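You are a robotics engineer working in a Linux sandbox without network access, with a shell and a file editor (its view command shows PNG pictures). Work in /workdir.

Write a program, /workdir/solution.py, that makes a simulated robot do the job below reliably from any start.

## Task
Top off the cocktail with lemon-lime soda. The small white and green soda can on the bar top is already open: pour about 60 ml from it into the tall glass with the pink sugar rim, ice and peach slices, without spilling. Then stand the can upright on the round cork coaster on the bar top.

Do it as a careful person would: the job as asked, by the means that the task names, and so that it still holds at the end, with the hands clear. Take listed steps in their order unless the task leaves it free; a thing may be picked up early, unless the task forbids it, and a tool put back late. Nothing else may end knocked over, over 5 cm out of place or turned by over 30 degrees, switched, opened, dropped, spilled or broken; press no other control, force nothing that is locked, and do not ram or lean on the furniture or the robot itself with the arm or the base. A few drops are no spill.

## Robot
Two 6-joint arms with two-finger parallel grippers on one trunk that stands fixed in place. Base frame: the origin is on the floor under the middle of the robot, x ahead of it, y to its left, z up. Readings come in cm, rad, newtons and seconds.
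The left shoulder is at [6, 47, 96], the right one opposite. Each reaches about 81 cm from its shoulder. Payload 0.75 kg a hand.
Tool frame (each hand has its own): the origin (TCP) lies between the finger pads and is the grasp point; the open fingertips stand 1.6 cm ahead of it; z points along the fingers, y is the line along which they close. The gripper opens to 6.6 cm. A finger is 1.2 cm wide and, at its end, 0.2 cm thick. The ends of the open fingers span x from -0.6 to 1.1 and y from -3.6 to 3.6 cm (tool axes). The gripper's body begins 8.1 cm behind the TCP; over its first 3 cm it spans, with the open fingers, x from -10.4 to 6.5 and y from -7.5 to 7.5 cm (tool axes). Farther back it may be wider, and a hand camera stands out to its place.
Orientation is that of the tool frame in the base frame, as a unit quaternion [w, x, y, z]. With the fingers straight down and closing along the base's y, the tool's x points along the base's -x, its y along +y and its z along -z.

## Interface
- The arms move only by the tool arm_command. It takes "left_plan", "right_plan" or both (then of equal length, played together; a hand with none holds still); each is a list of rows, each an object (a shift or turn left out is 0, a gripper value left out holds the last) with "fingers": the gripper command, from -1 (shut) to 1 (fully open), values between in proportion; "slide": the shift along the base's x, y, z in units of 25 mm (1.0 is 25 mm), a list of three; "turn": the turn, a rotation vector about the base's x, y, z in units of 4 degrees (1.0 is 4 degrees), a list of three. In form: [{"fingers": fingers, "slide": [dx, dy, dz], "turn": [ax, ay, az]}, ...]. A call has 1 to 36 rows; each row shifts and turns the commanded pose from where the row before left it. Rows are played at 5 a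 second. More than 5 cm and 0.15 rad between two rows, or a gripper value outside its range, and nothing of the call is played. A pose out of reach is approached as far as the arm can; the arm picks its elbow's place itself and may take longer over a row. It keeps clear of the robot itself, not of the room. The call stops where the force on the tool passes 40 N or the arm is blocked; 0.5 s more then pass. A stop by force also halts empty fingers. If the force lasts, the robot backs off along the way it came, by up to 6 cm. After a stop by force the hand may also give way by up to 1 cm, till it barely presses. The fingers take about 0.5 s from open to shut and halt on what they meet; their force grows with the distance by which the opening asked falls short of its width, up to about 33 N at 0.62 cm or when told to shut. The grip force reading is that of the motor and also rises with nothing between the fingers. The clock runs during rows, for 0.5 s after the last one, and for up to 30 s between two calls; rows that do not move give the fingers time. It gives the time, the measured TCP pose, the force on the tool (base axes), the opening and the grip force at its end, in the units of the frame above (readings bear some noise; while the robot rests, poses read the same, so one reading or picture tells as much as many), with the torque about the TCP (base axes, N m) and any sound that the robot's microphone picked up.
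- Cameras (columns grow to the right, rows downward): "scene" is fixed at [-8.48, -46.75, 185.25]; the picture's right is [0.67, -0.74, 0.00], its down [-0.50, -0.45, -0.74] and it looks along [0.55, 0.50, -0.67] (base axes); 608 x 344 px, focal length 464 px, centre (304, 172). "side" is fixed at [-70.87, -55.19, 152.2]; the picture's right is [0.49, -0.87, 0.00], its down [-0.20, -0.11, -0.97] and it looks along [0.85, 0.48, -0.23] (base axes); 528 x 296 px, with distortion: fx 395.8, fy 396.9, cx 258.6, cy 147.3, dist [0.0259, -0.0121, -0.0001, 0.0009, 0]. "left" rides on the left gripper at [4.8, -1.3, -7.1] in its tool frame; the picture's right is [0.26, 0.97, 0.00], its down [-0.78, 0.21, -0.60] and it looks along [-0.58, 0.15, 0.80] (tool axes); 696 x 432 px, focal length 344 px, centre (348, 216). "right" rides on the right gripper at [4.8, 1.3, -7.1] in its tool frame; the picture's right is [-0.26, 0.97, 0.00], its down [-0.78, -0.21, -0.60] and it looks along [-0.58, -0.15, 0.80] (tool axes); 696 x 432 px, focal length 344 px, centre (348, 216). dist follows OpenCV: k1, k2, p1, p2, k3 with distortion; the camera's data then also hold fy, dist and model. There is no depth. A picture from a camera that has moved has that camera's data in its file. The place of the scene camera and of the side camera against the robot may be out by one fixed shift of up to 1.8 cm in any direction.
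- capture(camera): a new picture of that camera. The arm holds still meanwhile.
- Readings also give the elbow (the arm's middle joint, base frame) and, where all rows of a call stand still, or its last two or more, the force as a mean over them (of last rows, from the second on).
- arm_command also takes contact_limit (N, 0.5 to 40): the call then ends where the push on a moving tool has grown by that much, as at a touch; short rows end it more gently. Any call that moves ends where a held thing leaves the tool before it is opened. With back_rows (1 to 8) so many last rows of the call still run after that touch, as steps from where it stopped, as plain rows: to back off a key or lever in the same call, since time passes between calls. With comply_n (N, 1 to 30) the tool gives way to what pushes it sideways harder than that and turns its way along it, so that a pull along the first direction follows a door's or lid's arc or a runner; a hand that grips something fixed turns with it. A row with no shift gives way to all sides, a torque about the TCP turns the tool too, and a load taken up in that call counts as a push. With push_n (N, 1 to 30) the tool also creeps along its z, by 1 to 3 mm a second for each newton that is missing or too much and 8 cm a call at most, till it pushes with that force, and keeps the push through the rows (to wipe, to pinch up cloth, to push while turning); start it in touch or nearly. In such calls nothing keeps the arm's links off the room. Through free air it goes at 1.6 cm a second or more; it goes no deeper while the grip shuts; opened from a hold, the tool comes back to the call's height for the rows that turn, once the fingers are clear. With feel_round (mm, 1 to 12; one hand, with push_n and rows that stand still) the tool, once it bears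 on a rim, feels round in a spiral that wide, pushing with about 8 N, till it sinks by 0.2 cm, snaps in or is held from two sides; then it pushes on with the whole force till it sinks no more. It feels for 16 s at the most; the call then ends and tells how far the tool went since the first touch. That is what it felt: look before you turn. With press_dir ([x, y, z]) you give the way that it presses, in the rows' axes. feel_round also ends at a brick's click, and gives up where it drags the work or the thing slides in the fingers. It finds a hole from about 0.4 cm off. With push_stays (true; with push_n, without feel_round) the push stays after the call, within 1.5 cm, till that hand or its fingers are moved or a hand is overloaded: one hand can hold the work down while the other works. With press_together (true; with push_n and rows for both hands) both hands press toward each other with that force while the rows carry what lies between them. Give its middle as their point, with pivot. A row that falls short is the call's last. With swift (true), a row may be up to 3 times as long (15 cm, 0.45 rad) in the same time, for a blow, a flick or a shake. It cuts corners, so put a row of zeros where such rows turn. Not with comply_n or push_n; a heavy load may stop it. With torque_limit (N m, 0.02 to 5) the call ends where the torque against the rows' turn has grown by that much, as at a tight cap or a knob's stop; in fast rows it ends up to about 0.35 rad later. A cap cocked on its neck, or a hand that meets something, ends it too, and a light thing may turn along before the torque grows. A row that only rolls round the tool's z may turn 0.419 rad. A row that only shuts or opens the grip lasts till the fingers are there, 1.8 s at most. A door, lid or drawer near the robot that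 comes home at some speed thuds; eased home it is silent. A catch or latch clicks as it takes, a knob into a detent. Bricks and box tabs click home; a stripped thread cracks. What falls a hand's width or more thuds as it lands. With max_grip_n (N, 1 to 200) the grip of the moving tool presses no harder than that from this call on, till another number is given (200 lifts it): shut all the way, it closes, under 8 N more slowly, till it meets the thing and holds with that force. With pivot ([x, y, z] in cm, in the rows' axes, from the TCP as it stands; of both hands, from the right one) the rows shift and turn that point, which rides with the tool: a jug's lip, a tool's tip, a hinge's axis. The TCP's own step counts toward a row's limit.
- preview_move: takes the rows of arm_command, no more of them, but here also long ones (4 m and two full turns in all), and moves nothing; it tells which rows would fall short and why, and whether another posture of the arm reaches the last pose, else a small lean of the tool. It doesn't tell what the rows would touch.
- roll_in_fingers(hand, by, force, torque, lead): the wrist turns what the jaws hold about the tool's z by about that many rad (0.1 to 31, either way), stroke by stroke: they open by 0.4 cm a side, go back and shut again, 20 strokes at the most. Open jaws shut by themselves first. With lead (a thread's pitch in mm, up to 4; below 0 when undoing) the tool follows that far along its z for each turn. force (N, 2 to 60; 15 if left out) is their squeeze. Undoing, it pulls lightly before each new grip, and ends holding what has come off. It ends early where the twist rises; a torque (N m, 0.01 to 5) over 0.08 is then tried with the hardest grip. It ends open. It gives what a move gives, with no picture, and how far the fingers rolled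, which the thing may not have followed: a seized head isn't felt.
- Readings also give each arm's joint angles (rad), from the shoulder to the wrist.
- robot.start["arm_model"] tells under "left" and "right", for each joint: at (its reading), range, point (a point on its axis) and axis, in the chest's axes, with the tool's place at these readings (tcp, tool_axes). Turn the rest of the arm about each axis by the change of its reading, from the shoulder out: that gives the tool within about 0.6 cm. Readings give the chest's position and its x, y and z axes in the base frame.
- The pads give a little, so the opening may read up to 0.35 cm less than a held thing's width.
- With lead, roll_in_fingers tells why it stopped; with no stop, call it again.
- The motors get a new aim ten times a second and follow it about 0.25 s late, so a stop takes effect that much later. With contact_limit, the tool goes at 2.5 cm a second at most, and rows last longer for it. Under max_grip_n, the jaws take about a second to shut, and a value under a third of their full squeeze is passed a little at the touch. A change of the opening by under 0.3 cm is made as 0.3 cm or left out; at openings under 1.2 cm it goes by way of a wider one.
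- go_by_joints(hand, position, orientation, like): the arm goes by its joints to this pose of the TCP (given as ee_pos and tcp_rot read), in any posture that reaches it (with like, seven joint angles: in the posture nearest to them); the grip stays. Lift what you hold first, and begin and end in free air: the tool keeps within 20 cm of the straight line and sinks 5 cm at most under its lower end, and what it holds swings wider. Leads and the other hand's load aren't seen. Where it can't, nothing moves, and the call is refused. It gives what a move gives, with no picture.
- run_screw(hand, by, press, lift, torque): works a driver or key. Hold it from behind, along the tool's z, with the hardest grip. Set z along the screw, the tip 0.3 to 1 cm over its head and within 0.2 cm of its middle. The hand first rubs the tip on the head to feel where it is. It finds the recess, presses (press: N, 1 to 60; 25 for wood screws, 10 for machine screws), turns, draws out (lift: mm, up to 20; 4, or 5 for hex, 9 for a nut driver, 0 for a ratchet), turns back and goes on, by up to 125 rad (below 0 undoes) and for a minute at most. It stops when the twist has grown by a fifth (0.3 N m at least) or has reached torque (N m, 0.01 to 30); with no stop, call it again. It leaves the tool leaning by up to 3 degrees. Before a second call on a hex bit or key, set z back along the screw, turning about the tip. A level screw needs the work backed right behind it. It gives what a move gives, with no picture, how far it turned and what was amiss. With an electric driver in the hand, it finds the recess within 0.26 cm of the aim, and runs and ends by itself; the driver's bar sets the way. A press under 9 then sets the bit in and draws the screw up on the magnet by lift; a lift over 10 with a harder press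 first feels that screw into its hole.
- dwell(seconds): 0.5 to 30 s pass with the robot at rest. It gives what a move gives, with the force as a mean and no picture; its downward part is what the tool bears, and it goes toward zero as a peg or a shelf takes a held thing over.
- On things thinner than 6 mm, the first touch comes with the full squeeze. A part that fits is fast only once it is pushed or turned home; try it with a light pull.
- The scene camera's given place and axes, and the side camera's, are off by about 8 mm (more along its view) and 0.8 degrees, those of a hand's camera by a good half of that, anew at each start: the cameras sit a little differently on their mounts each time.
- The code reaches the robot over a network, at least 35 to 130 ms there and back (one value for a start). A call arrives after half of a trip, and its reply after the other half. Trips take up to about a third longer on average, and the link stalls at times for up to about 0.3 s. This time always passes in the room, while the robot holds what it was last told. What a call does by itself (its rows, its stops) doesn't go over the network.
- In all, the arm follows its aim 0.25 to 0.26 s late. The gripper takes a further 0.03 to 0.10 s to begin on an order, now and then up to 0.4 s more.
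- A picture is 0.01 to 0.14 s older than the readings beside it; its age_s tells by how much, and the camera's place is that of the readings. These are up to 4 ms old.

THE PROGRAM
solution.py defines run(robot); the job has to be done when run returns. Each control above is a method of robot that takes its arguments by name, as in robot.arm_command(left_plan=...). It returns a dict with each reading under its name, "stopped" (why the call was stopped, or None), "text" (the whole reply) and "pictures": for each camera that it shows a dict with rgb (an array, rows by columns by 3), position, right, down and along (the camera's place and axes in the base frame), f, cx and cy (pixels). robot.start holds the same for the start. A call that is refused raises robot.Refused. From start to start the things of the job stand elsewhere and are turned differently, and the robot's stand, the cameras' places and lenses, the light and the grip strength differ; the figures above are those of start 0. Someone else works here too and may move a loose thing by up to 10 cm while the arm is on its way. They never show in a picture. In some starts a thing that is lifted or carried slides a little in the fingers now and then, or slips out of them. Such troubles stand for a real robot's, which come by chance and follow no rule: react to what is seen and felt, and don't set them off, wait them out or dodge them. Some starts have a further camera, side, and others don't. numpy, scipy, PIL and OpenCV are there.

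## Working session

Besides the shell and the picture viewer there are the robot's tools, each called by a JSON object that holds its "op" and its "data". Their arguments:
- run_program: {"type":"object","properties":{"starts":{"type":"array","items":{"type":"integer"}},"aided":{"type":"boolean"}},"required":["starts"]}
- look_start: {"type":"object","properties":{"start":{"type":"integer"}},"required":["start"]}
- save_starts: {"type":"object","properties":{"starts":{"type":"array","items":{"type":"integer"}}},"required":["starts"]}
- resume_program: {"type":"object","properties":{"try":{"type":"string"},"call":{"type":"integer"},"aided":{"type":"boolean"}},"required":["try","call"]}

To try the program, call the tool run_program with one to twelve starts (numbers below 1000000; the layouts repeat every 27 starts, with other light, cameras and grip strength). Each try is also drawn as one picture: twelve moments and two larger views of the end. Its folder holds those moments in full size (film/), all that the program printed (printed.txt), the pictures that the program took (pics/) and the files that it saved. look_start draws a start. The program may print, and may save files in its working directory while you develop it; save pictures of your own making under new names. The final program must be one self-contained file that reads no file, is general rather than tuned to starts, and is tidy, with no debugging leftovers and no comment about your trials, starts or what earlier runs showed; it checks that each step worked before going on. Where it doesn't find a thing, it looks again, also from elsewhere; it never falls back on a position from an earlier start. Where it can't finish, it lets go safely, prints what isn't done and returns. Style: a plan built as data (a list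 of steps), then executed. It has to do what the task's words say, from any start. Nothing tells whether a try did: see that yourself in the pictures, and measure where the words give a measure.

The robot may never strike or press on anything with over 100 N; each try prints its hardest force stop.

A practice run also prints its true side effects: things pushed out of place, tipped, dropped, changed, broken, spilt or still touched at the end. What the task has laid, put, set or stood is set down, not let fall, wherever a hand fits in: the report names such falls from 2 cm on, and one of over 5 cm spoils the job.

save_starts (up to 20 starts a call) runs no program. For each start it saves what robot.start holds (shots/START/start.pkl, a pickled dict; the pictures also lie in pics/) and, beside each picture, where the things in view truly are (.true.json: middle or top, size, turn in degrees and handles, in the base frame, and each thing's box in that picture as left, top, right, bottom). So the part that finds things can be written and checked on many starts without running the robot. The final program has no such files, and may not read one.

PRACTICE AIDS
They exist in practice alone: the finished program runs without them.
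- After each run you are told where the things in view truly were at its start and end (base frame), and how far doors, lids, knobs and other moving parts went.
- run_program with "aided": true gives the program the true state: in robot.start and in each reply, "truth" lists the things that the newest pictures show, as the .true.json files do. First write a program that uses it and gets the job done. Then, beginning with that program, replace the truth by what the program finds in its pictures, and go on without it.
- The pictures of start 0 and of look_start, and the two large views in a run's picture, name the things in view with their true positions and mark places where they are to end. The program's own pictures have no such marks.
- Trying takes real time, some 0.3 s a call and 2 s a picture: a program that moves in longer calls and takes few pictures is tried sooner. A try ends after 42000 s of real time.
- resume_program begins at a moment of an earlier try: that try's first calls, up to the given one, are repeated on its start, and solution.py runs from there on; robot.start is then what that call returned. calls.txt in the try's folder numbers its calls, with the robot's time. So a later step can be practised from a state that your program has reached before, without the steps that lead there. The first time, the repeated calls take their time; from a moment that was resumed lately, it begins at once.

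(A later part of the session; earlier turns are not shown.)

```bash
cd /workdir && ls && cat mk.sh && wc -l src/*.py && cat src/a_head.py src/b_vision.py
```

```text
exp
mk.sh
pics
runs
shots
solution.py
src
start0
tools
view
#!/bin/sh
cd /workdir && cat src/a_head.py src/b_vision.py src/c_motion.py src/d_job.py "$@" > solution.py && python -c "import solution"
   99 src/a_head.py
  267 src/b_vision.py
  258 src/c_motion.py
  491 src/d_job.py
  118 src/dev_log.py
 1233 total
"""Top off the cocktail with 60 ml of soda, then stand the can on the coaster.

One hand takes the can from the side, first turning it on the bar until its mouth
lies towards a finger, and pours by rolling. The other hand's camera watches: it
lines the can up with the glass and reads the level of the drink.
Lengths are in cm, volumes in ml, and angles in degrees except for joint angles.
"""
from collections import Counter, namedtuple

import cv2
import numpy as np
from scipy.ndimage import gaussian_filter1d, uniform_filter1d
from scipy.spatial.transform import Rotation

UP = np.array([0.0, 0.0, 1.0])


class Failed(Exception):
    """A step could not be done."""


# ---------------------------------------------------------------- geometry

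def unit(v):
    return v / np.linalg.norm(v, axis=-1, keepdims=True)


def spin(vector):
    """Rotation matrix of a rotation vector (rad)."""
    return cv2.Rodrigues(np.asarray(vector, float))[0]


def turn_of(matrix):
    """Rotation vector (rad) of a rotation matrix."""
    return Rotation.from_matrix(matrix).as_rotvec()


def yawed(angle):
    return spin(UP * np.radians(angle))


def pitched(angle):
    return spin([0.0, np.radians(angle), 0.0])


def heading(angle):
    return yawed(angle)[:, 0]


def bearing(vector):
    return float(np.degrees(np.arctan2(vector[1], vector[0])))


def wrap(angle):
    return (angle + 180.0) % 360.0 - 180.0


def span(vector):
    """Length of the level part of a vector."""
    return float(np.hypot(vector[0], vector[1]))


def lean(axis):
    """Angle between a direction and the vertical."""
    return float(np.degrees(np.arccos(np.clip(axis[2], -1.0, 1.0))))


class Pose(namedtuple("Pose", "p R")):
    """A frame: its origin p and its axes, the columns of R."""

    def __matmul__(self, other):
        return Pose(self.p + self.R @ other.p, self.R @ other.R)

    def inverse(self):
        return Pose(-self.R.T @ self.p, self.R.T)

    def carry(self, points):
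        return np.asarray(points, float) @ self.R.T + self.p

    def shifted(self, by):
        return Pose(self.p + by, self.R)


def upright(foot, yaw=0.0):
    return Pose(np.array(foot, float), yawed(yaw))


def hand_pose(point, azimuth, pitch):
    """Tool at a point, its fingers heading along azimuth and dipping by pitch."""
    return Pose(np.array(point, float), yawed(azimuth) @ pitched(90.0 + pitch))


def blend(a, b, share):
    return Pose(a.p + share * (b.p - a.p), spin(share * turn_of(b.R @ a.R.T)) @ a.R)


def gap(a, b):
    """Distance and angle between two poses."""
    return np.linalg.norm(b.p - a.p), np.degrees(np.linalg.norm(turn_of(b.R @ a.R.T)))


# ---------------------------------------------------------------- seeing

BAR = 94.5                              # height of the bar top
WORK_MIDDLE = np.array([50.0, -8.0, BAR])
WORK_SPREAD = (26.0, 48.0)              # half the size of the part of the bar that is searched
YAWS = np.arange(0.0, 360.0, 3.0)
SWARM = 120                             # poses that compete in a fit

# A colour is a soft range of redness, yellowness and lightness, relative to the bar top.
ANY = (-9, -8, 8, 9)
COLOURS = {
    "teal": ((-9, -8, -0.25, -0.08), (-0.5, -0.3, 0.05, 0.2), (-9, -8, -0.3, 0.0)),
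    "pink": ((0.05, 0.12, 0.3, 0.45), (-0.2, -0.08, 0.04, 0.1), (-1.3, -0.9, 0.3, 0.5)),
    "cork": ((0.02, 0.08, 0.2, 0.3), (0.08, 0.17, 0.35, 0.5), (-0.9, -0.55, 0.3, 0.5)),
    "peach": ((0.0, 0.08, 0.3, 0.42), (0.2, 0.4, 8, 9), (-1.2, -0.8, 8, 9)),
    "dusky": (ANY, ANY, (-1.3, -0.9, -0.35, -0.1)),
    "pale": ((-0.2, -0.1, 0.04, 0.1), (-0.3, -0.2, 0.08, 0.16), (-1.0, -0.5, 8, 9)),
}

# A round thing: its profile (radius, height) from the foot over the top, the weights of the
# circles at the profile's corners, and the weights of colours on its stretches and beside them.
Solid = namedtuple("Solid", "name profile circles outline paint beside")
CAN = Solid(
    "can", [(2.4, 0.0), (2.84, 0.83), (2.84, 2.4), (2.84, 3.2), (2.84, 8.62), (2.57, 9.9), (0.0, 9.9)],
    circles={1: 0.1, 2: 0.15, 4: 0.15, 5: 0.3}, outline={1: 0.1, 3: 0.25},
    paint={(0, "teal"): -0.15, (1, "teal"): 0.6, (2, "teal"): -0.2, (3, "pale"): 0.15, (5, "teal"): -0.4},
    beside={(1, "teal"): -0.4})
GLASS = Solid(
    "glass", [(2.83, 0.0), (3.0, 0.63), (2.7, 1.93), (1.86, 4.4), (2.1, 8.0), (3.1, 11.9), (3.85, 15.9),
              (4.0, 20.35), (3.7, 22.55)],
    circles={0: 0.12, 2: 0.06, 7: 0.1, 8: 0.15}, outline={1: 0.08, 2: 0.04, 4: 0.04, 5: 0.04, 6: 0.04, 7: 0.15},
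    paint={(7, "pink"): 0.6, (6, "pink"): -0.3, (1, "dusky"): 0.25, (2, "dusky"): -0.1, (4, "dusky"): 0.15,
           (4, "peach"): 0.3, (5, "peach"): 0.3},
    beside={(7, "pink"): -0.4, (1, "dusky"): -0.15, (4, "dusky"): -0.1})
COASTER = Solid(
    "coaster", [(5.0, 0.0), (5.0, 0.6), (3.0, 0.6), (0.0, 0.6)],
    circles={1: 0.4}, outline={}, paint={(1, "cork"): 0.7, (2, "cork"): 0.1}, beside={(0, "cork"): -0.7})

Marks = namedtuple("Marks", "points tangents weights")


def circle(radius, height, angles):
    return np.stack(np.broadcast_arrays(radius * np.cos(angles), radius * np.sin(angles), height), axis=-1)


def mirrored_lines(*lines):
    """Edge marks along polygonal lines and along their mirror images in y."""
    points, tangents = [], []
    for line in [np.multiply(line, (1, side, 1)) for line in lines for side in (-1, 1)]:
        for a, b in zip(line, line[1:]):
            count = int(np.linalg.norm(b - a) / 0.12) + 1
            points += list(a + np.outer((np.arange(count) + 0.5) / count, b - a))
            tangents += [unit(b - a)] * count
    return {"edge": Marks(np.array(points), np.array(tangents), np.full(len(points), 1 / len(points)))}


LID = mirrored_lines(
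    [(0.35, 0.4, 9.7), (-1.25, 0.6, 9.7), (-1.62, 0.35, 9.7), (-1.65, 0.0, 9.7)],
    [(0.55, 0.0, 9.65), (0.55, 0.45, 9.65), (1.45, 1.3, 9.65)],
    [(0.72, 0.0, 9.4), (0.9, 0.6, 9.4), (1.4, 0.88, 9.4), (1.9, 0.6, 9.4), (2.08, 0.0, 9.4)])
FINGERS = mirrored_lines(
    [(-0.7, 3.3, 0.0), (-0.45, 3.3, 1.6), (0.45, 3.3, 1.6)], [(0.45, 3.82, 1.6), (0.92, 4.1, 0.0)])


def marks_of(solid, away, above):
    """Where a solid shows edges and colours to an eye at (away, 0, above) in its frame."""
    profile, found = np.array(solid.profile), {}

    def limb(stretch, radius, height):
        """Angle from the front at which the surface turns out of sight."""
        widening, rise = profile[stretch + 1] - profile[stretch]
        return np.arccos(np.clip((radius + widening * (above - height) / max(rise, 1e-6)) / away, -1, 1))

    def along(stretch, count):
        shares = (np.arange(count)[:, None] + 0.5) / count
        return (profile[stretch] + shares * (profile[stretch + 1] - profile[stretch])).T

    def add(kind, points, weight, tangents=0.0):
        points = points.reshape(-1, 3)
        found.setdefault(kind, []).append(
            (points, np.broadcast_to(tangents, points.shape), np.full(len(points), weight / len(points))))

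    for corner, weight in solid.circles.items():
        radius, height = profile[corner]
        on_top = height == profile[-1, 1] and above > height
        angles = np.linspace(-0.97, 0.97, 40 if on_top else 20) * (np.pi if on_top else limb(max(corner - 1, 0), radius, height))
        add("edge", circle(radius, height, angles), weight, circle(1.0, 0.0, angles + np.pi / 2))
    for stretch, weight in solid.outline.items():
        radius, height = along(stretch, 8)
        widening, rise = unit(profile[stretch + 1] - profile[stretch])
        for side in (-1, 1):
            angles = side * limb(stretch, radius, height)
            add("edge", circle(radius, height, angles), weight / 2, circle(widening, rise, angles))
    for (stretch, colour), weight in solid.paint.items():
        radius, height = along(stretch, 3)
        add(colour, circle(radius, height, np.linspace(-0.88, 0.88, 11)[:, None] * limb(stretch, radius, height)), weight)
    for (stretch, colour), weight in solid.beside.items():
        radius, height = along(stretch, 3)
        angles = np.array([-1.0, 1.0])[:, None] * limb(stretch, radius, height)
        if solid is COASTER:
            angles = np.linspace(-np.pi, np.pi, 12, endpoint=False)[:, None]
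        add(colour, circle(radius + np.array([0.2, 0.9])[:, None, None], height, angles), weight)
    return {kind: Marks(*map(np.concatenate, zip(*parts))) for kind, parts in found.items()}


class View:
    """One picture, its camera, and the fitting of solids to it."""

    def __init__(self, picture, shift=0.0):
        self.camera = Pose(np.array(picture["position"]) + shift,
                           np.array([picture["right"], picture["down"], picture["along"]]).T)
        self.focal, self.centre = picture["f"], np.array([picture["cx"], picture["cy"]]) - 0.5
        self.rgb = picture["rgb"].astype(np.float32)
        self.log = np.log(self.rgb / self.bar_colour() + 0.12) - np.float32(np.log(1.12))
        self.maps = {}

    def pixels(self, points):
        local = (points - self.camera.p) @ self.camera.R
        return self.focal * local[..., :2] / np.maximum(local[..., 2:], 0.1) + self.centre

    def sample(self, image, points):
        """Values of an image where points (rows by columns by 3) appear; zero outside it."""
        return cv2.remap(image, self.pixels(points).astype(np.float32), None, cv2.INTER_LINEAR)

    def bar_colour(self):
        colours = self.sample(self.rgb, grid(WORK_MIDDLE, (20, 35, 0), 0.7)[None])[0]
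        colours = colours[(colours[:, 1] > 70) & (colours.max(axis=1) < 250)]
        if len(colours) < 100:
            colours = self.rgb[self.rgb.max(axis=2) < 250]
        return np.median(colours[colours[:, 1] >= 0.7 * np.percentile(colours[:, 1], 80)], axis=0)

    def map(self, kind, blur):
        """How much each pixel has of a colour, or its edge as a vector of twice the angle."""
        if (kind, blur) not in self.maps:
            if kind == "edge":
                smooth = cv2.GaussianBlur(self.log, (0, 0), blur)
                down, right = np.gradient(smooth * np.float32(blur ** 0.7), axis=(0, 1))
                doubled = np.dstack([(right ** 2 - down ** 2).sum(axis=2), (2 * right * down).sum(axis=2)])
                strength = np.sqrt(np.linalg.norm(doubled, axis=2, keepdims=True)) + 1e-6
                image = doubled / (strength * (strength + 0.05))
            else:
                red, green, blue = cv2.split(cv2.GaussianBlur(self.log, (0, 0), 0.8))
                shares = [np.interp(channel, limits, (0, 1, 1, 0))
                          for channel, limits in zip((red - green, green - blue, green), COLOURS[kind])]
                image = cv2.GaussianBlur(np.prod(shares, axis=0), (0, 0), blur)
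            self.maps[kind, blur] = image.astype(np.float32)
        return self.maps[kind, blur]

    def match(self, marks, origins, frames, coarseness):
        """How well the picture shows marks at each origin, with the rows of its frame as axes."""
        pixels = coarseness * self.focal / np.median(np.linalg.norm(origins - self.camera.p, axis=1))
        blur = 0.8 * 1.5 ** max(0, round(np.log(pixels / 0.8) / np.log(1.5)))
        total = np.zeros(len(origins))
        for kind, (points, tangents, weights) in marks.items():
            points = origins[:, None] + points @ frames
            values = self.sample(self.map(kind, blur), points)
            if kind == "edge":
                run = unit(self.pixels(points + 0.05 * tangents @ frames) - self.pixels(points) + 1e-9)
                values = (values[..., 0] * (run[..., 1] ** 2 - run[..., 0] ** 2)
                          - values[..., 1] * 2 * run[..., 0] * run[..., 1])
            total += values @ weights
        return total

    def find(self, solid, guess, spread, sway=0.0):
        """Best pose of a solid within spread cm and about sway degrees of a guess, and its score."""
        def rate(places, coarseness):
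            feet, tips = places[:, :3], places[:, 3:]
            axes = unit(guess.R[:, 2] + np.radians(sway) * tips @ guess.R[:, :2].T)
            above = ((self.camera.p - feet) * axes).sum(axis=1, keepdims=True)
            front = self.camera.p - feet - above * axes
            marks = marks_of(solid, np.median(np.linalg.norm(front, axis=1)), np.median(above))
            frames = np.stack([unit(front), np.cross(axes, unit(front)), axes], axis=1)
            stray = np.maximum(np.abs(feet - guess.p) - spread, 0.0).sum(axis=1)
            return self.match(marks, feet, frames, coarseness) - stray - 0.01 * (tips ** 2).sum(axis=1)

        step = max(0.3, (np.prod(np.maximum(spread, 0.5)) / 1200) ** (1 / 3))
        places = np.pad(grid(guess.p, spread, step), ((0, 0), (0, 2)))
        best, score = evolve(rate, places, np.r_[np.minimum(spread, step / 4), 0.5, 0.5], step / 3)
        return Pose(best[:3], guess.R @ spin(np.radians(sway) * np.array([-best[4], best[3], 0.0]))), score

    def mouth(self, can):
        """How well the can's lid fits with its mouth turned to each of the YAWS."""
        frames = np.array([(can.R @ yawed(yaw - bearing(can.R[:, 0]))).T for yaw in YAWS])
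        return np.max([self.match(LID, np.tile(origin, (len(YAWS), 1)), frames, 0.03)
                       for origin in grid(can.p, (0.21, 0.21, 0.0), 0.07)], axis=0)

    def mount_error(self, tool):
        """How far the open fingers appear from their place in the tool frame, and the score."""
        def rate(shifts, coarseness):
            return (self.match(FINGERS, tool.carry(shifts), tool.R.T, coarseness / 3)
                    - 0.02 * (shifts ** 2).sum(axis=1))

        return evolve(rate, grid(np.zeros(3), (1.3, 1.3, 1.3), 0.2), np.full(3, 0.05), 0.2)


class Gauge:
    """Reads the drink's level, which shows as a thin line round the glass, darker and less red."""

    HEIGHTS = np.arange(4.0, 18.0, 0.05)

    def __init__(self, view, glass):
        front = glass @ upright(np.zeros(3), bearing(glass.inverse().carry(view.camera.p)))
        radii = np.interp(self.HEIGHTS, *np.array(GLASS.profile).T[::-1])
        self.wall = front.carry(circle(radii[:, None], self.HEIGHTS[:, None], np.linspace(-1.25, 1.25, 48)))
        self.before = view.sample(view.log, self.wall)

    def level(self, view, lowest):
        """Height of a line, from lowest on, that is new since the first view; None if there is none."""
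        now, marks = view.sample(view.log, self.wall), []
        for wall in (now, now - self.before):
            for shade, contrast in ((wall[..., 0], 0.03), (wall[..., 0] - wall[..., 1], 0.01)):
                dip = gaussian_filter1d(shade, 7.0, axis=0) - gaussian_filter1d(shade, 2.0, axis=0)
                marks.append(np.tanh(uniform_filter1d(dip, 3, axis=1) / contrast).mean(axis=1))
        line = np.mean(marks, axis=0) * (self.HEIGHTS >= lowest)
        return self.HEIGHTS[line.argmax()] if line.max() > 0.48 else None


class Label:
    """The print on the held can as the holding hand's camera sees it, which shifts if the can slides."""

    def __init__(self, view, can):
        front = can @ upright(np.zeros(3), bearing(can.inverse().carry(view.camera.p)))
        wall = front.carry(circle(CAN.profile[2][0], np.linspace(2.0, 8.5, 9)[:, None], np.linspace(-0.9, 0.9, 9)))
        outline = cv2.convexHull(view.pixels(wall).reshape(-1, 2).astype(np.int32))
        self.scale = np.linalg.norm(wall - view.camera.p, axis=-1).mean() / view.focal
        self.spots, self.looks = self.features(view, cv2.fillConvexPoly(np.zeros(view.rgb.shape[:2], np.uint8), outline, 1))

    @staticmethod
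    def features(view, mask=None):
        fine, coarse = (cv2.GaussianBlur(view.log[..., 0], (0, 0), blur) for blur in (0.7, 12.0))
        detail = np.clip(128 + 200 * (fine - coarse), 0, 255).astype(np.uint8)
        return cv2.SIFT_create(contrastThreshold=0.02).detectAndCompute(detail, mask)

    def slide(self, view):
        """How far the print has moved since the first view; infinite if it is not found again."""
        spots, looks = self.features(view)
        shifts = [np.subtract(spots[best.trainIdx].pt, self.spots[best.queryIdx].pt)
                  for best, second in cv2.BFMatcher().knnMatch(self.looks, looks, k=2)
                  if best.distance < 0.7 * second.distance]
        return self.scale * np.median(np.linalg.norm(shifts, axis=1)) if len(shifts) >= 15 else np.inf


def evolve(rate, places, jitter, coarseness):
    """Best place and its merit: the places are scattered and sifted, then bred on ever finer pictures."""
    random = np.random.default_rng(0)
    for kept, count, scatter in ((600, 3600, 2.5), (150, 3600, 1.5), (SWARM, SWARM, 0.5)):
        ranked = places[np.argsort(-rate(places, coarseness))]
        places = np.resize(ranked[:kept], (count, len(jitter)))
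        places += scatter * jitter * random.normal(size=places.shape)
    swarm = places
    for coarseness in (0.2, 0.1, 0.04):
        merit = rate(swarm, coarseness)
        for _ in range(14):
            leaders = swarm[random.choice(np.argsort(merit)[-SWARM // 6:], SWARM)]
            stride = random.uniform(0.2, 0.8, (SWARM, 1))
            trials = swarm + stride * (leaders - swarm + random.permutation(swarm) - random.permutation(swarm))
            rating = rate(trials, coarseness)
            better = rating > merit
            swarm[better], merit[better] = trials[better], rating[better]
    return swarm[merit.argmax()], merit.max()


def grid(middle, spread, step):
    ticks = [np.arange(-(half // step), half // step + 1) * step for half in spread]
    return middle + np.stack(np.meshgrid(*ticks), axis=-1).reshape(-1, 3)
```

```bash
cd /workdir && cat src/c_motion.py src/d_job.py
```

```text
# ---------------------------------------------------------------- arms

# Balls (x, y, z, radius in the tool frame) that cover fingers, rail, mount, camera and wrist.
HAND_BALLS = np.array(
    [(x, side * y, z, r) for side in (-1, 1)
     for x, y, z, r in ((0, 3.4, 0.8, 0.8), (0, 3.8, -1.5, 1.2), (0, 4.4, -4.0, 1.6), (0, 5.0, -6.5, 2.0),
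                        (-2.0, 4.4, -5.0, 1.5), (0, 5.4, -9.6, 2.6), (0, 2.0, -9.6, 2.8))]
    + [(-4.5, 0, -11.0, 2.6), (-8.0, 0, -10.5, 3.0), (4.6, 0, -8.6, 2.2), (0, 0, -14.0, 4.0)])
LENS = np.array([4.8, 1.3, -7.1])       # the right hand's camera in the tool frame; the left one mirrors it
SHOULDER, ELBOW, WRIST = 1, 3, 5        # indices of the joints that bend
SHOULDER_LAG = 0.00062  # rad by which friction holds it back on the way up, per cm of reach
LOAD_SAG = 0.00010      # rad by which the can draws it down, per cm of reach
WRIST_BACK = 20.0       # distance from the fingers' grasp point to the wrist
STRETCH = 59.2          # from shoulder to wrist; a straighter arm reads its own friction as a collision
LEAST_GRIP = 4.0        # opening below which the fingers are not round the can


class Chain:
    """Forward and inverse kinematics of one arm."""

    def __init__(self, model, chest):
        self.at = np.array(model["at"])
        self.limits = np.array(model["range"])
        self.moving = [i for i, axis in enumerate(model["axis"]) if any(axis)]
        self.points = chest.carry(model["point"])
        self.axes = np.array(model["axis"]) @ chest.R.T
        self.tool = chest @ Pose(np.array(model["tcp"]), np.array(model["tool_axes"]).T)

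    def forward(self, q):
        """Tool pose, and a point and the axis of each joint."""
        frame, points, axes = upright(np.zeros(3)), [], []
        for i in self.moving:
            points.append(frame.carry(self.points[i]))
            axes.append(frame.R @ self.axes[i])
            turn = spin(axes[-1] * (q[i] - self.at[i]))
            frame = Pose(points[-1] - turn @ points[-1], turn) @ frame
        return frame @ self.tool, np.array(points), np.array(axes)

    def inverse(self, pose, seed):
        """Joint angles next to seed that reach the pose, or None."""
        q = np.array(seed, float)
        for _ in range(40):
            tool, points, axes = self.forward(q)
            error = np.r_[(pose.p - tool.p) / 30.0, turn_of(pose.R @ tool.R.T)]
            if np.linalg.norm(error) < 5e-4:
                return q
            jacobian = np.vstack([np.cross(axes, tool.p - points).T / 30.0, axes.T])
            step = jacobian.T @ np.linalg.solve(jacobian @ jacobian.T + 1e-3 * np.eye(6), error)
            q[self.moving] += step * min(1.0, 0.4 / np.abs(step).max())
            q = np.clip(q, self.limits[:, 0], self.limits[:, 1])
        return None

    def trace(self, poses, seed):
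        """Joint angles along a path, or None if it leaves the reach or flips the wrist."""
        track = []
        for pose in poses:
            seed = self.inverse(pose, seed)
            if seed is None or seed[ELBOW] < 0.55 or seed[WRIST] < 0.15:
                return None
            track.append(seed)
        return track


class Arm:
    """One arm: its readings, its paths and its commands."""

    def __init__(self, robot, name):
        start = robot.start
        chest = Pose(np.array(start["chest position"]), np.array(start["chest axes"]).T)
        self.robot, self.name = robot, name
        self.chain = Chain(start["arm_model"][name], chest)
        self.shoulder = self.chain.points[SHOULDER]
        self.inward = -np.sign(self.shoulder[1])  # sense of a turn towards the other arm
        self.held = None                          # pose of the can in the tool frame
        self.offset = np.zeros(3)                 # where this arm finds a thing, less its mapped place
        self.mount = np.zeros(3)                  # its camera's true place less the given one, tool axes
        self.read(start)
        self.resync()
        self.rest = hand_pose(self.around(self.radial(WORK_MIDDLE), 25.0, BAR + 23.0), self.radial(WORK_MIDDLE), 65.0)

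    def read(self, reply):
        w, x, y, z = reply[self.name + "_tcp_rot"]
        self.pose = Pose(np.array(reply[self.name + "_ee_pos"]),
                         Rotation.from_quat([x, y, z, w]).as_matrix())
        self.q = np.array(reply[self.name + "_joint angles"])
        self.opening = reply[self.name + "_grip_width"]
        self.clock = reply["clock"]

    def resync(self):
        """Take the measured pose as the commanded one, as the robot does after a stop."""
        self.aim = self.commanded = self.pose
        self.lead = 0.0

    def radial(self, point):
        return bearing(point - self.shoulder)

    def outward(self, point):
        return heading(self.radial(point))

    def reach(self, point):
        return span(point - self.shoulder)

    def around(self, azimuth, reach, height):
        return np.r_[(self.shoulder + reach * heading(azimuth))[:2], height]

    def slack(self, pose):
        """How much farther out the hand could be without straightening the arm."""
        wrist = pose.carry(-WRIST_BACK * UP) - self.shoulder
        return np.sqrt(max(STRETCH ** 2 - wrist[2] ** 2, 0.0)) - span(wrist)

    def within_reach(self, pose):
        return pose.shifted(min(self.slack(pose), 0.0) * self.outward(pose.carry(-WRIST_BACK * UP)))

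    def line(self, a, b, step=1.5, swing=4.0):
        """Poses along a straight line, easing in and out."""
        distance, angle = gap(a, b)
        count = int(np.ceil(1.3 * max(distance / step, angle / swing, 0.1)))
        shares = np.arange(1, count + 1) / count
        return [blend(a, b, s) for s in shares - 0.3 * np.sin(2 * np.pi * shares) / (2 * np.pi)]

    def arc(self, a, b, step=2.0, swing=5.0):
        """Poses along a sweep about the shoulder."""
        pivot = upright(np.r_[self.shoulder[:2], 0.0])
        first, last = self.radial(a.p), self.radial(b.p)
        flat_a, flat_b = ((pivot @ upright(np.zeros(3), azimuth)).inverse() @ pose
                          for azimuth, pose in ((first, a), (last, b)))
        distance, angle = gap(flat_a, flat_b)
        distance += np.radians(abs(last - first)) * max(flat_a.p[0], flat_b.p[0])
        count = int(np.ceil(max(distance / step, (angle + abs(last - first)) / swing, 1.0)))
        shares = np.arange(1, count + 1) / count
        return [pivot @ upright(np.zeros(3), first + s * (last - first)) @ blend(flat_a, flat_b, s)
                for s in shares - 0.3 * np.sin(2 * np.pi * shares) / (2 * np.pi)]

    def balls(self, q):
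        """Balls that cover the arm and what it holds."""
        tool, joints, _ = self.chain.forward(q)
        balls = [np.c_[tool.carry(HAND_BALLS[:, :3]), HAND_BALLS[:, 3]],
                 ball_row(joints[2], joints[4], 4.5), ball_row(joints[4], joints[5], 4.5)]
        if self.held is not None:
            balls.append(ball_row(*(tool @ self.held).carry([2.5 * UP, 7.5 * UP]), 3.4))
        return np.vstack(balls)

    def clearance(self, track, obstacles):
        """Least distance between the arm, along a joint track, and some balls."""
        own = np.vstack([self.balls(q) for q in track])[:, None]
        return (np.linalg.norm(own[..., :3] - obstacles[:, :3], axis=2) - own[..., 3] - obstacles[:, 3]).min()

    def route(self, goal, obstacles, margin=6.0):
        """A path to the goal that clears the obstacles: direct, else drawn in and raised."""
        start, best = self.aim, None
        ends = (start, goal)
        nearer = min(self.reach(end.p) for end in ends)
        higher = max(end.p[2] for end in ends)
        ways = [[]]
        for reach, height in ((nearer, higher), (max(nearer - 6, 22), higher + 4),
                              (max(nearer - 14, 22), higher + 4), (max(nearer - 22, 22), higher + 8)):
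            raised = [Pose(np.r_[end.p[:2], height], end.R) for end in ends]
            drawn_in = [Pose(self.around(self.radial(end.p), reach, height), end.R) for end in ends]
            ways += [raised, drawn_in, raised[:1] + drawn_in + raised[1:]]
        for way in ways:
            stops = [start] + way + [goal]
            path = [pose for a, b in zip(stops, stops[1:]) if max(gap(a, b)) > 0.1 for pose in self.arc(a, b)]
            track = self.chain.trace(path or [goal], self.q)
            if track is None:
                continue
            room = self.clearance(track, obstacles)
            if best is None or room > best[0]:
                best = (room, path or [goal])
            if room >= min(margin, self.clearance([self.q, track[-1]], obstacles) - 0.2):
                break
        if best is not None and best[0] > min(1.0, self.clearance([self.q], obstacles) - 0.2):
            return best[1]
        return None

    def command(self, rows):
        """Play rows, and fail if they are stopped or the can is lost."""
        for first in range(0, len(rows), 36):
            reply = self.robot.arm_command(**{self.name + "_plan": rows[first:first + 36]})
            self.read(reply)
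            if reply["stopped"]:
                self.resync()
            if self.held is not None and (self.opening < LEAST_GRIP or "left the tool" in str(reply["stopped"])):
                self.held = None
                raise Failed("the can slipped out of the fingers")
            if reply["stopped"]:
                raise Failed("the %s arm was stopped: %s" % (self.name, reply["stopped"]))

    def follow(self, path, trim=0.0):
        """Go along a path, leading the shoulder by what friction will hold it back."""
        rows, q, lifted, lead, commanded = [], self.q, self.q[SHOULDER], self.lead, self.commanded
        for pose in path:
            q = self.chain.inverse(pose, q)
            if q is None:
                raise Failed("the %s arm cannot reach where it has to go" % self.name)
            wanted = lead
            if abs(q[SHOULDER] - lifted) > 0.004:
                rising, lifted = q[SHOULDER] < lifted, q[SHOULDER]
                wanted = self.reach(pose.p) * (SHOULDER_LAG * rising + LOAD_SAG * (self.held is not None))
            repeats = 1 if pose is not path[-1] else int(abs(wanted - lead) / 0.02) + 1
            for _ in range(repeats):
                lead += np.clip(wanted - lead, -0.02, 0.02)
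                order = q + trim
                order[SHOULDER] -= lead
                target = self.chain.forward(order)[0]
                rows += rows_between(commanded, target)
                commanded = target
        self.aim, self.commanded, self.lead = path[-1], commanded, lead
        self.command(rows)

    def settle(self, within=0.3, tries=4):
        """Take out what the soft joints still lack of the pose aimed at."""
        trim = np.zeros(7)
        for _ in range(tries):
            distance, angle = gap(self.pose, self.aim)
            wanted = self.chain.inverse(self.aim, self.q)
            if (distance < within and angle < 1.5) or wanted is None:
                return
            lack = wanted - self.q
            if lack[SHOULDER] * (self.lead - 0.5 * SHOULDER_LAG * self.reach(self.aim.p)) > 0:
                lack[SHOULDER] = trim[SHOULDER] = 0.0
            trim = np.clip(trim + 0.8 * lack, -0.03, 0.03)
            self.follow([self.aim], trim)

    def move(self, goal, step=1.5):
        self.follow(self.line(self.aim, goal, step))

    def lift(self, height, step=0.8):
        self.move(self.within_reach(self.aim.shifted(height * UP)), step)

    def grip(self, fingers):
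        self.command([{"fingers": fingers}] * 5)

    def touch_down(self):
        """Sink in small steps until the hand stays behind, because what it holds stands."""
        lag = self.pose.p[2] - self.aim.p[2]
        for _ in range(30):
            self.follow([self.aim.shifted(-0.4 * UP)])
            behind = self.pose.p[2] - self.aim.p[2]
            lag = min(lag, behind)
            if behind > max(lag, 0.0) + 0.7:
                return
        raise Failed("the can did not come to stand")


def ball_row(a, b, radius):
    """Balls (x, y, z, radius) from one point to another."""
    centres = np.linspace(a, b, int(np.linalg.norm(b - a) / (0.7 * radius)) + 2)
    return np.c_[centres, np.full(len(centres), radius)]


def rows_between(a, b):
    """Rows of arm_command that take the commanded pose from a to b."""
    distance, angle = gap(a, b)
    count = int(max(distance / 4.5, angle / 8.0)) + 1
    return [{"slide": ((b.p - a.p) / 2.5 / count).tolist(),
             "turn": (np.degrees(turn_of(b.R @ a.R.T)) / 4.0 / count).tolist()}] * count


# ---------------------------------------------------------------- the job

AMOUNT = 60.0
RIM = 22.6                              # height of the glass
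LIP = np.array([2.5, 0.0, 9.9])         # where the soda leaves the can, in the can's frame
GRIP_HEIGHT = 5.3
POUR_PITCH, FAR_PITCH, TURN_PITCH = 30.0, 23.0, 48.0    # dip of the fingers to pour, to reach far, to turn the can
MOUTH_ASIDE = 84.0                      # turn from the fingers' heading to the mouth, for pouring
LAST_TILT = 88.0
FLOW = 4.5                              # ml that the can gives for one more degree, at the most

# Least score of a true find, for the scene camera and for a hand's camera.
FAR_SCORE = {"can": 0.66, "glass": 0.72, "coaster": 0.5}
NEAR_SCORE = {"can": 0.76, "glass": 1.0, "coaster": 0.5}

# The drink's level in the glass, between the ice, and the soda added at that level.
LEVELS, VOLUMES = np.array([(5.7, 0), (8.7, 22), (10.2, 40), (11.5, 57), (13.0, 82), (18.0, 190)]).T

# The lip's way at each tilt: how far before the glass's middle, nearer the shoulder, and over the rim.
POUR_WAY = np.array([(0, 6.0, 4.5, 10.0), (6, 4.6, 2.0, 10.5), (13, 3.2, 0, 10.4), (22, 3.0, 0, 8.7), (32, 3.0, 0, 7.1),
                     (40, 3.0, 0, 6.2), (50, 3.0, 0, 5.5), (60, 3.0, 0, 5.0), (75, 2.8, 0, 4.6), (90, 2.6, 0, 4.3)])

# A viewpoint: turn from the arm's own direction, distance, and dip of the line of sight.
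BAR_VIEWS = [(0, 44, 35), (0, 38, 42), (0, 32, 52), (0, 52, 30), (0, 60, 26)]
LID_VIEWS = [(0, 24, 48), (25, 26, 45), (-20, 26, 45), (0, 27, 42), (0, 31, 36), (0, 36, 32),
             (45, 24, 50), (0, 23, 60)]
COASTER_VIEWS = [(-10, 31, 32), (-10, 36, 30), (-25, 33, 32), (10, 36, 30), (-10, 42, 28), (0, 48, 26)]


class Job:
    """What is known of the bar, and the actions and checks that the plan is made of."""

    def __init__(self, robot):
        self.robot = robot
        self.hand, self.eye = Arm(robot, "right"), Arm(robot, "left")
        self.places = {}      # foot of each thing, as the scene camera maps it
        self.can = None       # pose of the standing can as the pouring hand sees it, x to its mouth
        self.far = False      # something proved to be out of reach, so a flatter grip is needed
        self.taken = None     # pose of the hand when it took the can
        self.label = None     # the look of the can in a good grip
        self.towards = None   # heading of the pour
< truncated lines 302-445 >
...""
        arm = self.hand
        self.check_grip()
        seen, score = view.find(solid, standing, (3.0, 3.0, 1.0), 1.0)
        if score < 0.8 * NEAR_SCORE[solid.name] or span(seen.p - standing.p) > 1.5:
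            raise Failed("the %s is not where it was" % solid.name)
        frame, felt = standing @ upright(-self.where(solid, arm)), arm.pose @ arm.held
        can, score = view.find(CAN, frame @ felt, (spread,) * 3, 4.0)
        if score < 0.65 and self.tilt > 0.0:    # the finger and its shade hide the can; the readings have to do
            return 0.0
        if score < 0.65:
            raise Failed("the can does not show by the %s" % solid.name)
        error = (frame.inverse() @ can).carry(point) - felt.carry(point)
        depth = unit(can.p - view.camera.p)     # the direction in which a picture tells least
        trust = np.interp(score, (0.8, 0.95), (0.0, 0.6))
        error += (trust * np.clip(error @ depth, -2.5, 2.5) - error @ depth) * depth
        arm.offset = arm.offset - gain * error
        return np.linalg.norm(error)

    # ---- taking the can

    def read_lid(self):
        """Find the can and its mouth, from more sides as long as the lid is in doubt."""
        scores = np.zeros(len(YAWS))
        for first in range(4):
            view, pose = self.sight(self.hand, CAN, 7.0 * UP, LID_VIEWS[first:], 28)
            scores += view.mouth(pose)
            yaw = YAWS[scores.argmax()]
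            self.can = pose @ upright(np.zeros(3), yaw)
            if scores.max() - scores[np.abs(wrap(YAWS - yaw)) > 25].max() > 0.1:
                return

    def grasp_pose(self, azimuth, pitch, back):
        """Tool pose for a grasp of the standing can, back cm before it."""
        level = self.can @ upright(np.zeros(3), -bearing(self.can.R[:, 0]))
        return level @ hand_pose(GRIP_HEIGHT * UP + (0.5 - back) * heading(azimuth), azimuth, pitch)

    def free_azimuths(self, pitch):
        """Headings from which the can may be grasped with room to spare, and the easiest of them."""
        arm, effort, room = self.hand, {}, {}
        for turn in range(-20, 71, 5):
            azimuth = arm.radial(self.can.p) - arm.inward * turn
            before, grasp = (self.grasp_pose(azimuth, pitch, back) for back in (9.5, 0.0))
            way = [arm.within_reach(pose) for pose in (before.shifted(8 * UP), before, grasp, grasp.shifted(5 * UP))]
            track = arm.chain.trace(arm.arc(arm.aim, way[0], 6, 15) + way, arm.q)
            if track and arm.slack(grasp) > -3.0 * self.holds() and min(q[WRIST] for q in track[-3:]) > 0.4:
                room[azimuth] = arm.clearance(track[-4:], self.obstacles(arm, can=False))
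                effort[azimuth] = abs(turn - 30) + 30.0 * max(3.0 - arm.slack(grasp), 0.0)
        needed = np.clip(max(room.values(), default=0.0) - 1.0, 0.5, 3.0)
        free = [azimuth for azimuth in room if room[azimuth] > needed]
        if not free:
            self.far, self.label = True, None
            raise Failed("there is no room for the hand beside the can's place")
        return np.array(free), min(free, key=effort.get)

    def grasp(self, azimuth, pitch):
        """Close in on the can, looking at every stop, and shut the fingers on it."""
        arm = self.hand
        self.travel(arm, arm.within_reach(self.grasp_pose(azimuth, max(pitch, 40), 9.5).shifted(8 * UP)))
        for back, raised, allowed in ((9.5, 2.0, 4.5), (5.5, 0.0, 2.5), (4.0, 0.0, 1.0)):
            arm.move(self.grasp_pose(azimuth, max(pitch, 20 * raised), back).shifted(raised * UP))
            arm.settle(0.3 + 0.2 * raised)
            view = self.view(arm)
            if raised:
                error, score = view.mount_error(arm.pose)
                if score > 0.55:
                    arm.mount = arm.mount - error
                    view.camera = view.camera.shifted(-arm.pose.R @ error)
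            seen, score = view.find(CAN, self.can, (5, 5, 3) if raised else (3, 3, 1.5), 4 if raised else 2)
            if score < 0.85 or span(seen.p - self.can.p) > allowed:
                self.back_off(9.5 - back)
                raise Failed("the can is not where it was")
            self.can = seen
        arm.move(self.grasp_pose(azimuth, pitch, 0.0), 0.7)
        arm.settle()
        arm.grip(-1)
        if arm.opening < LEAST_GRIP:
            raise Failed("the fingers missed the can")
        self.taken, held = arm.aim, arm.pose.inverse() @ self.can
        arm.held = held.shifted([0.0, -held.carry(GRIP_HEIGHT * UP)[1], 0.0])

    def turn_can(self, angle):
        """Turn the can where it stands, by as much of the angle as one grasp allows."""
        arm, (free, easiest) = self.hand, self.free_azimuths(TURN_PITCH)
        angle = np.clip(angle, -np.ptp(free), np.ptp(free))
        middle = np.clip(easiest, free.min() + abs(angle) / 2, free.max() - abs(angle) / 2)
        self.grasp(middle - angle / 2, TURN_PITCH)
        arm.lift(2.5)
        lifted = arm.aim @ arm.held
        arm.follow([lifted @ upright(np.zeros(3), turn) @ arm.held.inverse()
                    for turn in np.linspace(0.0, angle, int(abs(angle) / 3) + 2)[1:]])
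        self.set_down(2.5)

    def take_can(self):
        """Lift the can; before the pour, with its mouth beside the finger that will lie below."""
        arm, self.label = self.hand, None
        self.put_back()
        far = self.far or arm.reach(self.where(GLASS, arm)) > 61.0 or arm.reach(self.where(COASTER, arm)) > 68.0
        pitch = FAR_PITCH if far else POUR_PITCH
        for _ in range(5):
            self.read_lid()
            free, easiest = self.free_azimuths(pitch)
            wanted = easiest if self.topped_off() else bearing(self.can.R[:, 0]) - arm.inward * MOUTH_ASIDE
            nearest = free[np.abs(wrap(free - wanted)).argmin()]
            if abs(wrap(nearest - wanted)) <= 10:
                self.can = self.can @ upright(np.zeros(3), nearest - wanted)
                self.grasp(nearest, pitch)
                self.label = Label(self.view(arm), arm.pose @ arm.held)
                arm.lift(6.0)
                self.check_grip()
                return
            self.turn_can(wrap(easiest - wanted))
        raise Failed("the can's mouth cannot be turned the right way")

    # ---- pouring

    def pouring_pose(self, tilt):
        """Tool pose that puts the can's lip on its way over the glass."""
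        before, nearer, height = (np.interp(tilt, POUR_WAY[:, 0], column) for column in POUR_WAY.T[1:])
        glass = self.where(GLASS, self.hand)
        lip = glass + (RIM + height) * UP - before * heading(self.towards) - nearer * self.hand.outward(glass)
        axes = yawed(self.towards) @ pitched(tilt)
        return Pose(lip - axes @ LIP, axes) @ self.hand.held.inverse()

    def approach_glass(self):
        """Pick a heading in which the arm can go through the whole tilt, and wait short of the glass."""
        arm, choices = self.hand, []
        outward = arm.outward(self.where(GLASS, arm))
        for turn in (35, 28, 21, 14, 7, 0, -10):
            self.towards = bearing(outward) + arm.inward * (MOUTH_ASIDE - turn)
            way = [self.pouring_pose(tilt) for tilt in np.linspace(0, LAST_TILT, 18)]
            waiting = arm.within_reach(way[0].shifted(2.0 * UP - 5.5 * outward))
            if arm.chain.trace(arm.arc(arm.aim, waiting, 6, 15) + way, arm.q):
                choices.append((min(3.0, *map(arm.slack, way)), turn, self.towards, waiting))
        if not choices:
            self.far, self.label = True, None
            raise Failed("the arm cannot tilt the can over the glass")
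        self.towards, waiting = max(choices)[2:]
        self.travel(arm, waiting)

    def tilt_to(self, tilt, step=1.5):
        arm = self.hand
        now = lean((arm.aim @ arm.held).R[:, 2])
        way = [self.pouring_pose(angle) for angle in np.linspace(now, tilt, int(abs(tilt - now) / step) + 2)]
        self.tilt, self.steepest = max(self.tilt, tilt), max(self.steepest, tilt)
        arm.follow(arm.line(arm.aim, way[0], 0.7)[:-1] + way[1:])
        self.tilt = tilt

    def line_up(self):
        """Bring the can beside the glass under the other hand's camera; returns that view and the glass in it."""
        eye = self.eye
        self.survey([GLASS])
        self.approach_glass()
        middle = 15.5 * UP + 2.0 * heading(bearing(self.hand.pose.p - self.where(GLASS, self.hand)))
        turn = np.clip(abs(wrap(self.towards - eye.radial(self.where(GLASS, eye)))) - 146.0, -15.0, 30.0)
        far = [(turn - 20.0 + more, distance, 3) for more in (0, 10, 20) for distance in (44, 48, 52)]
        near = [(turn - less, distance, 3) for less in (0, 8, 16) for distance in (33, 37, 42, 48)]
        glass = self.sight(eye, GLASS, middle, far, 36)[1]
        for _ in range(3):
            self.approach_glass()
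            if self.watch(self.view(eye), GLASS, glass, LIP, 6.0, 1.0) < 2.0:
                break
        self.tilt_to(0.0)
        view, glass = self.sight(eye, GLASS, middle, near, 36)
        return view, view.find(GLASS, glass, (1.0, 1.0, 1.0), 2.0)[0]

    def pour(self):
        """Tilt step by step, ever more finely, until the level shows the amount; a lip out of place
        is corrected before the can is tilted further."""
        view, glass = self.line_up()
        gauge, error, waits = Gauge(view, glass), self.watch(view, GLASS, glass, LIP, 3.0, 0.8), 0
        level = first = np.interp(self.poured, VOLUMES, LEVELS)
        dry = max(22.0, self.steepest - 6.0)
        while self.poured < AMOUNT - 2.0 and self.tilt < LAST_TILT:
            waits = (waits + 1) * (error > 1.2)
            if waits > 3:
                raise Failed("the can cannot be lined up with the glass")
            step = max(np.clip(0.9 * (AMOUNT - self.poured) / FLOW, 0.7, 3.5), min(dry - self.tilt, 11.0)) * (not waits)
            self.tilt_to(min(self.tilt + step, LAST_TILT))
            self.robot.dwell(seconds=1.0)
            view = self.view(self.eye)
            seen = gauge.level(view, level - 0.3)
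            if seen is not None:
                level, self.poured = seen, np.interp(seen, LEVELS, VOLUMES)
            elif level > first + 0.5:
                self.poured += 0.8 * FLOW * step
            error = self.watch(view, GLASS, glass, LIP, 2.0, 0.8 if self.tilt < 25.0 else 0.5)
        self.tilt_to(0.0, 2.5)
        seen = gauge.level(self.view(self.eye), level - 0.3)
        if seen is not None:
            self.poured = np.interp(seen, LEVELS, VOLUMES)

    # ---- leaving the can

    def back_off(self, distance):
        arm = self.hand
        arm.move(arm.aim.shifted(-distance * heading(bearing(arm.aim.R[:, 2])) + UP), 1.0)
        arm.lift(8.0, 1.5)

    def let_go(self):
        arm = self.hand
        if self.holds():
            self.note(CAN, (arm.pose @ arm.held).p - arm.offset)
        arm.held = None
        arm.grip(1)
        self.back_off(8.0)

    def set_down(self, height):
        """Lower the can from about this height until it stands, and let go."""
        self.hand.move(self.hand.aim.shifted((1.3 - height) * UP), 0.5)
        self.hand.touch_down()
        self.let_go()

    def hover(self, height, azimuth):
        """Hold the can upright over the coaster; returns the heading of the fingers, chosen if it is None."""
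        arm, self.can = self.hand, upright(self.where(COASTER, self.hand))
        grip, arrived = upright(np.zeros(3), -bearing(arm.held.R[2])) @ arm.held.inverse(), azimuth is not None
        if not arrived:
            azimuth = self.free_azimuths(lean(grip.R[:, 2]) - 90.0)[1]
        over = arm.within_reach(upright(self.can.p + height * UP, azimuth) @ grip)
        if arrived:
            arm.move(over)
        else:
            self.travel(arm, over)
        arm.settle()
        return azimuth

    def stand_on_coaster(self):
        coaster, azimuth = self.sight(self.eye, COASTER, 4.0 * UP, COASTER_VIEWS, 34)[1], None
        for height, spread in ((8.0, 6.0), (4.0, 3.5), (3.0, 2.5)):
            azimuth = self.hover(height, azimuth)
            self.watch(self.view(self.eye), COASTER, coaster, np.zeros(3), spread, 1.0)
        self.hover(3.0, azimuth)
        self.set_down(2.4)
        view = self.view(self.eye)
        coaster, cork = view.find(COASTER, coaster, (3.0, 3.0, 0.3), 1.0)
        can, score = view.find(CAN, coaster.shifted(0.6 * UP), (5.0, 5.0, 0.5), 2.0)
        self.placed = cork > 0.35 and score > NEAR_SCORE["can"] and span(can.p - coaster.p) < 2.2
        if not self.placed:
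            raise Failed("the can does not stand well on the coaster")

    # ---- setbacks

    def recover(self):
        """Get the can upright and the hand free of the bar, and the other hand out of its way."""
        arm = self.hand
        if self.holds() and self.tilt > 0.0:
            arm.offset = arm.offset + UP
            self.tilt_to(0.0, 2.5)
        self.tilt = 0.0
        low = arm.aim.p[2] < BAR + arm.offset[2] + 10.0
        if self.holds() and low:
            arm.lift(5.0)
        elif not self.holds() and (low or arm.opening < 6.2):
            self.let_go()
        self.travel(self.eye, self.eye.rest)

    def put_back(self):
        """Stand a held can where it was taken from, however far it has slid."""
        arm = self.hand
        if self.holds():
            if gap(arm.aim, self.taken)[0] > 8.0:
                self.travel(arm, arm.within_reach(self.taken.shifted(7.0 * UP)))
            arm.touch_down()
            self.let_go()


# ---------------------------------------------------------------- the plan

Step = namedtuple("Step", "task action done")
PLAN = [
    Step("find the glass, the can and the coaster", Job.find_things, lambda job: not job.missing()),
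    Step("take the can", Job.take_can, lambda job: job.holds_well() or job.placed),
    Step("pour 60 ml into the glass", Job.pour, Job.topped_off),
    Step("stand the can on the coaster", Job.stand_on_coaster, lambda job: job.placed),
    Step("clear the hands", Job.clear_hands, lambda job: job.placed and job.hands_clear()),
]
ATTEMPTS = 10


def attempt(job, action):
    """Do an action; returns whether it went through."""
    try:
        action(job)
        return True
    except (Failed, job.robot.Refused) as trouble:
        print("Setback: %s." % trouble)
        return False


def run(robot):
    """Always work on the first step whose check fails, so that what is undone is done again."""
    job, attempts = Job(robot), Counter()
    while True:
        left = [step for step in PLAN if not step.done(job)]
        if not left or attempts[left[0]] == ATTEMPTS:
            break
        attempts[left[0]] += 1
        if not attempt(job, left[0].action):
            attempt(job, Job.recover)
    print("About %.0f ml of soda are in the glass." % job.poured)
    if left:
        attempt(job, Job.put_back)
        attempt(job, Job.clear_hands)
        print("Not done: %s." % "; ".join(step.task for step in left))
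```

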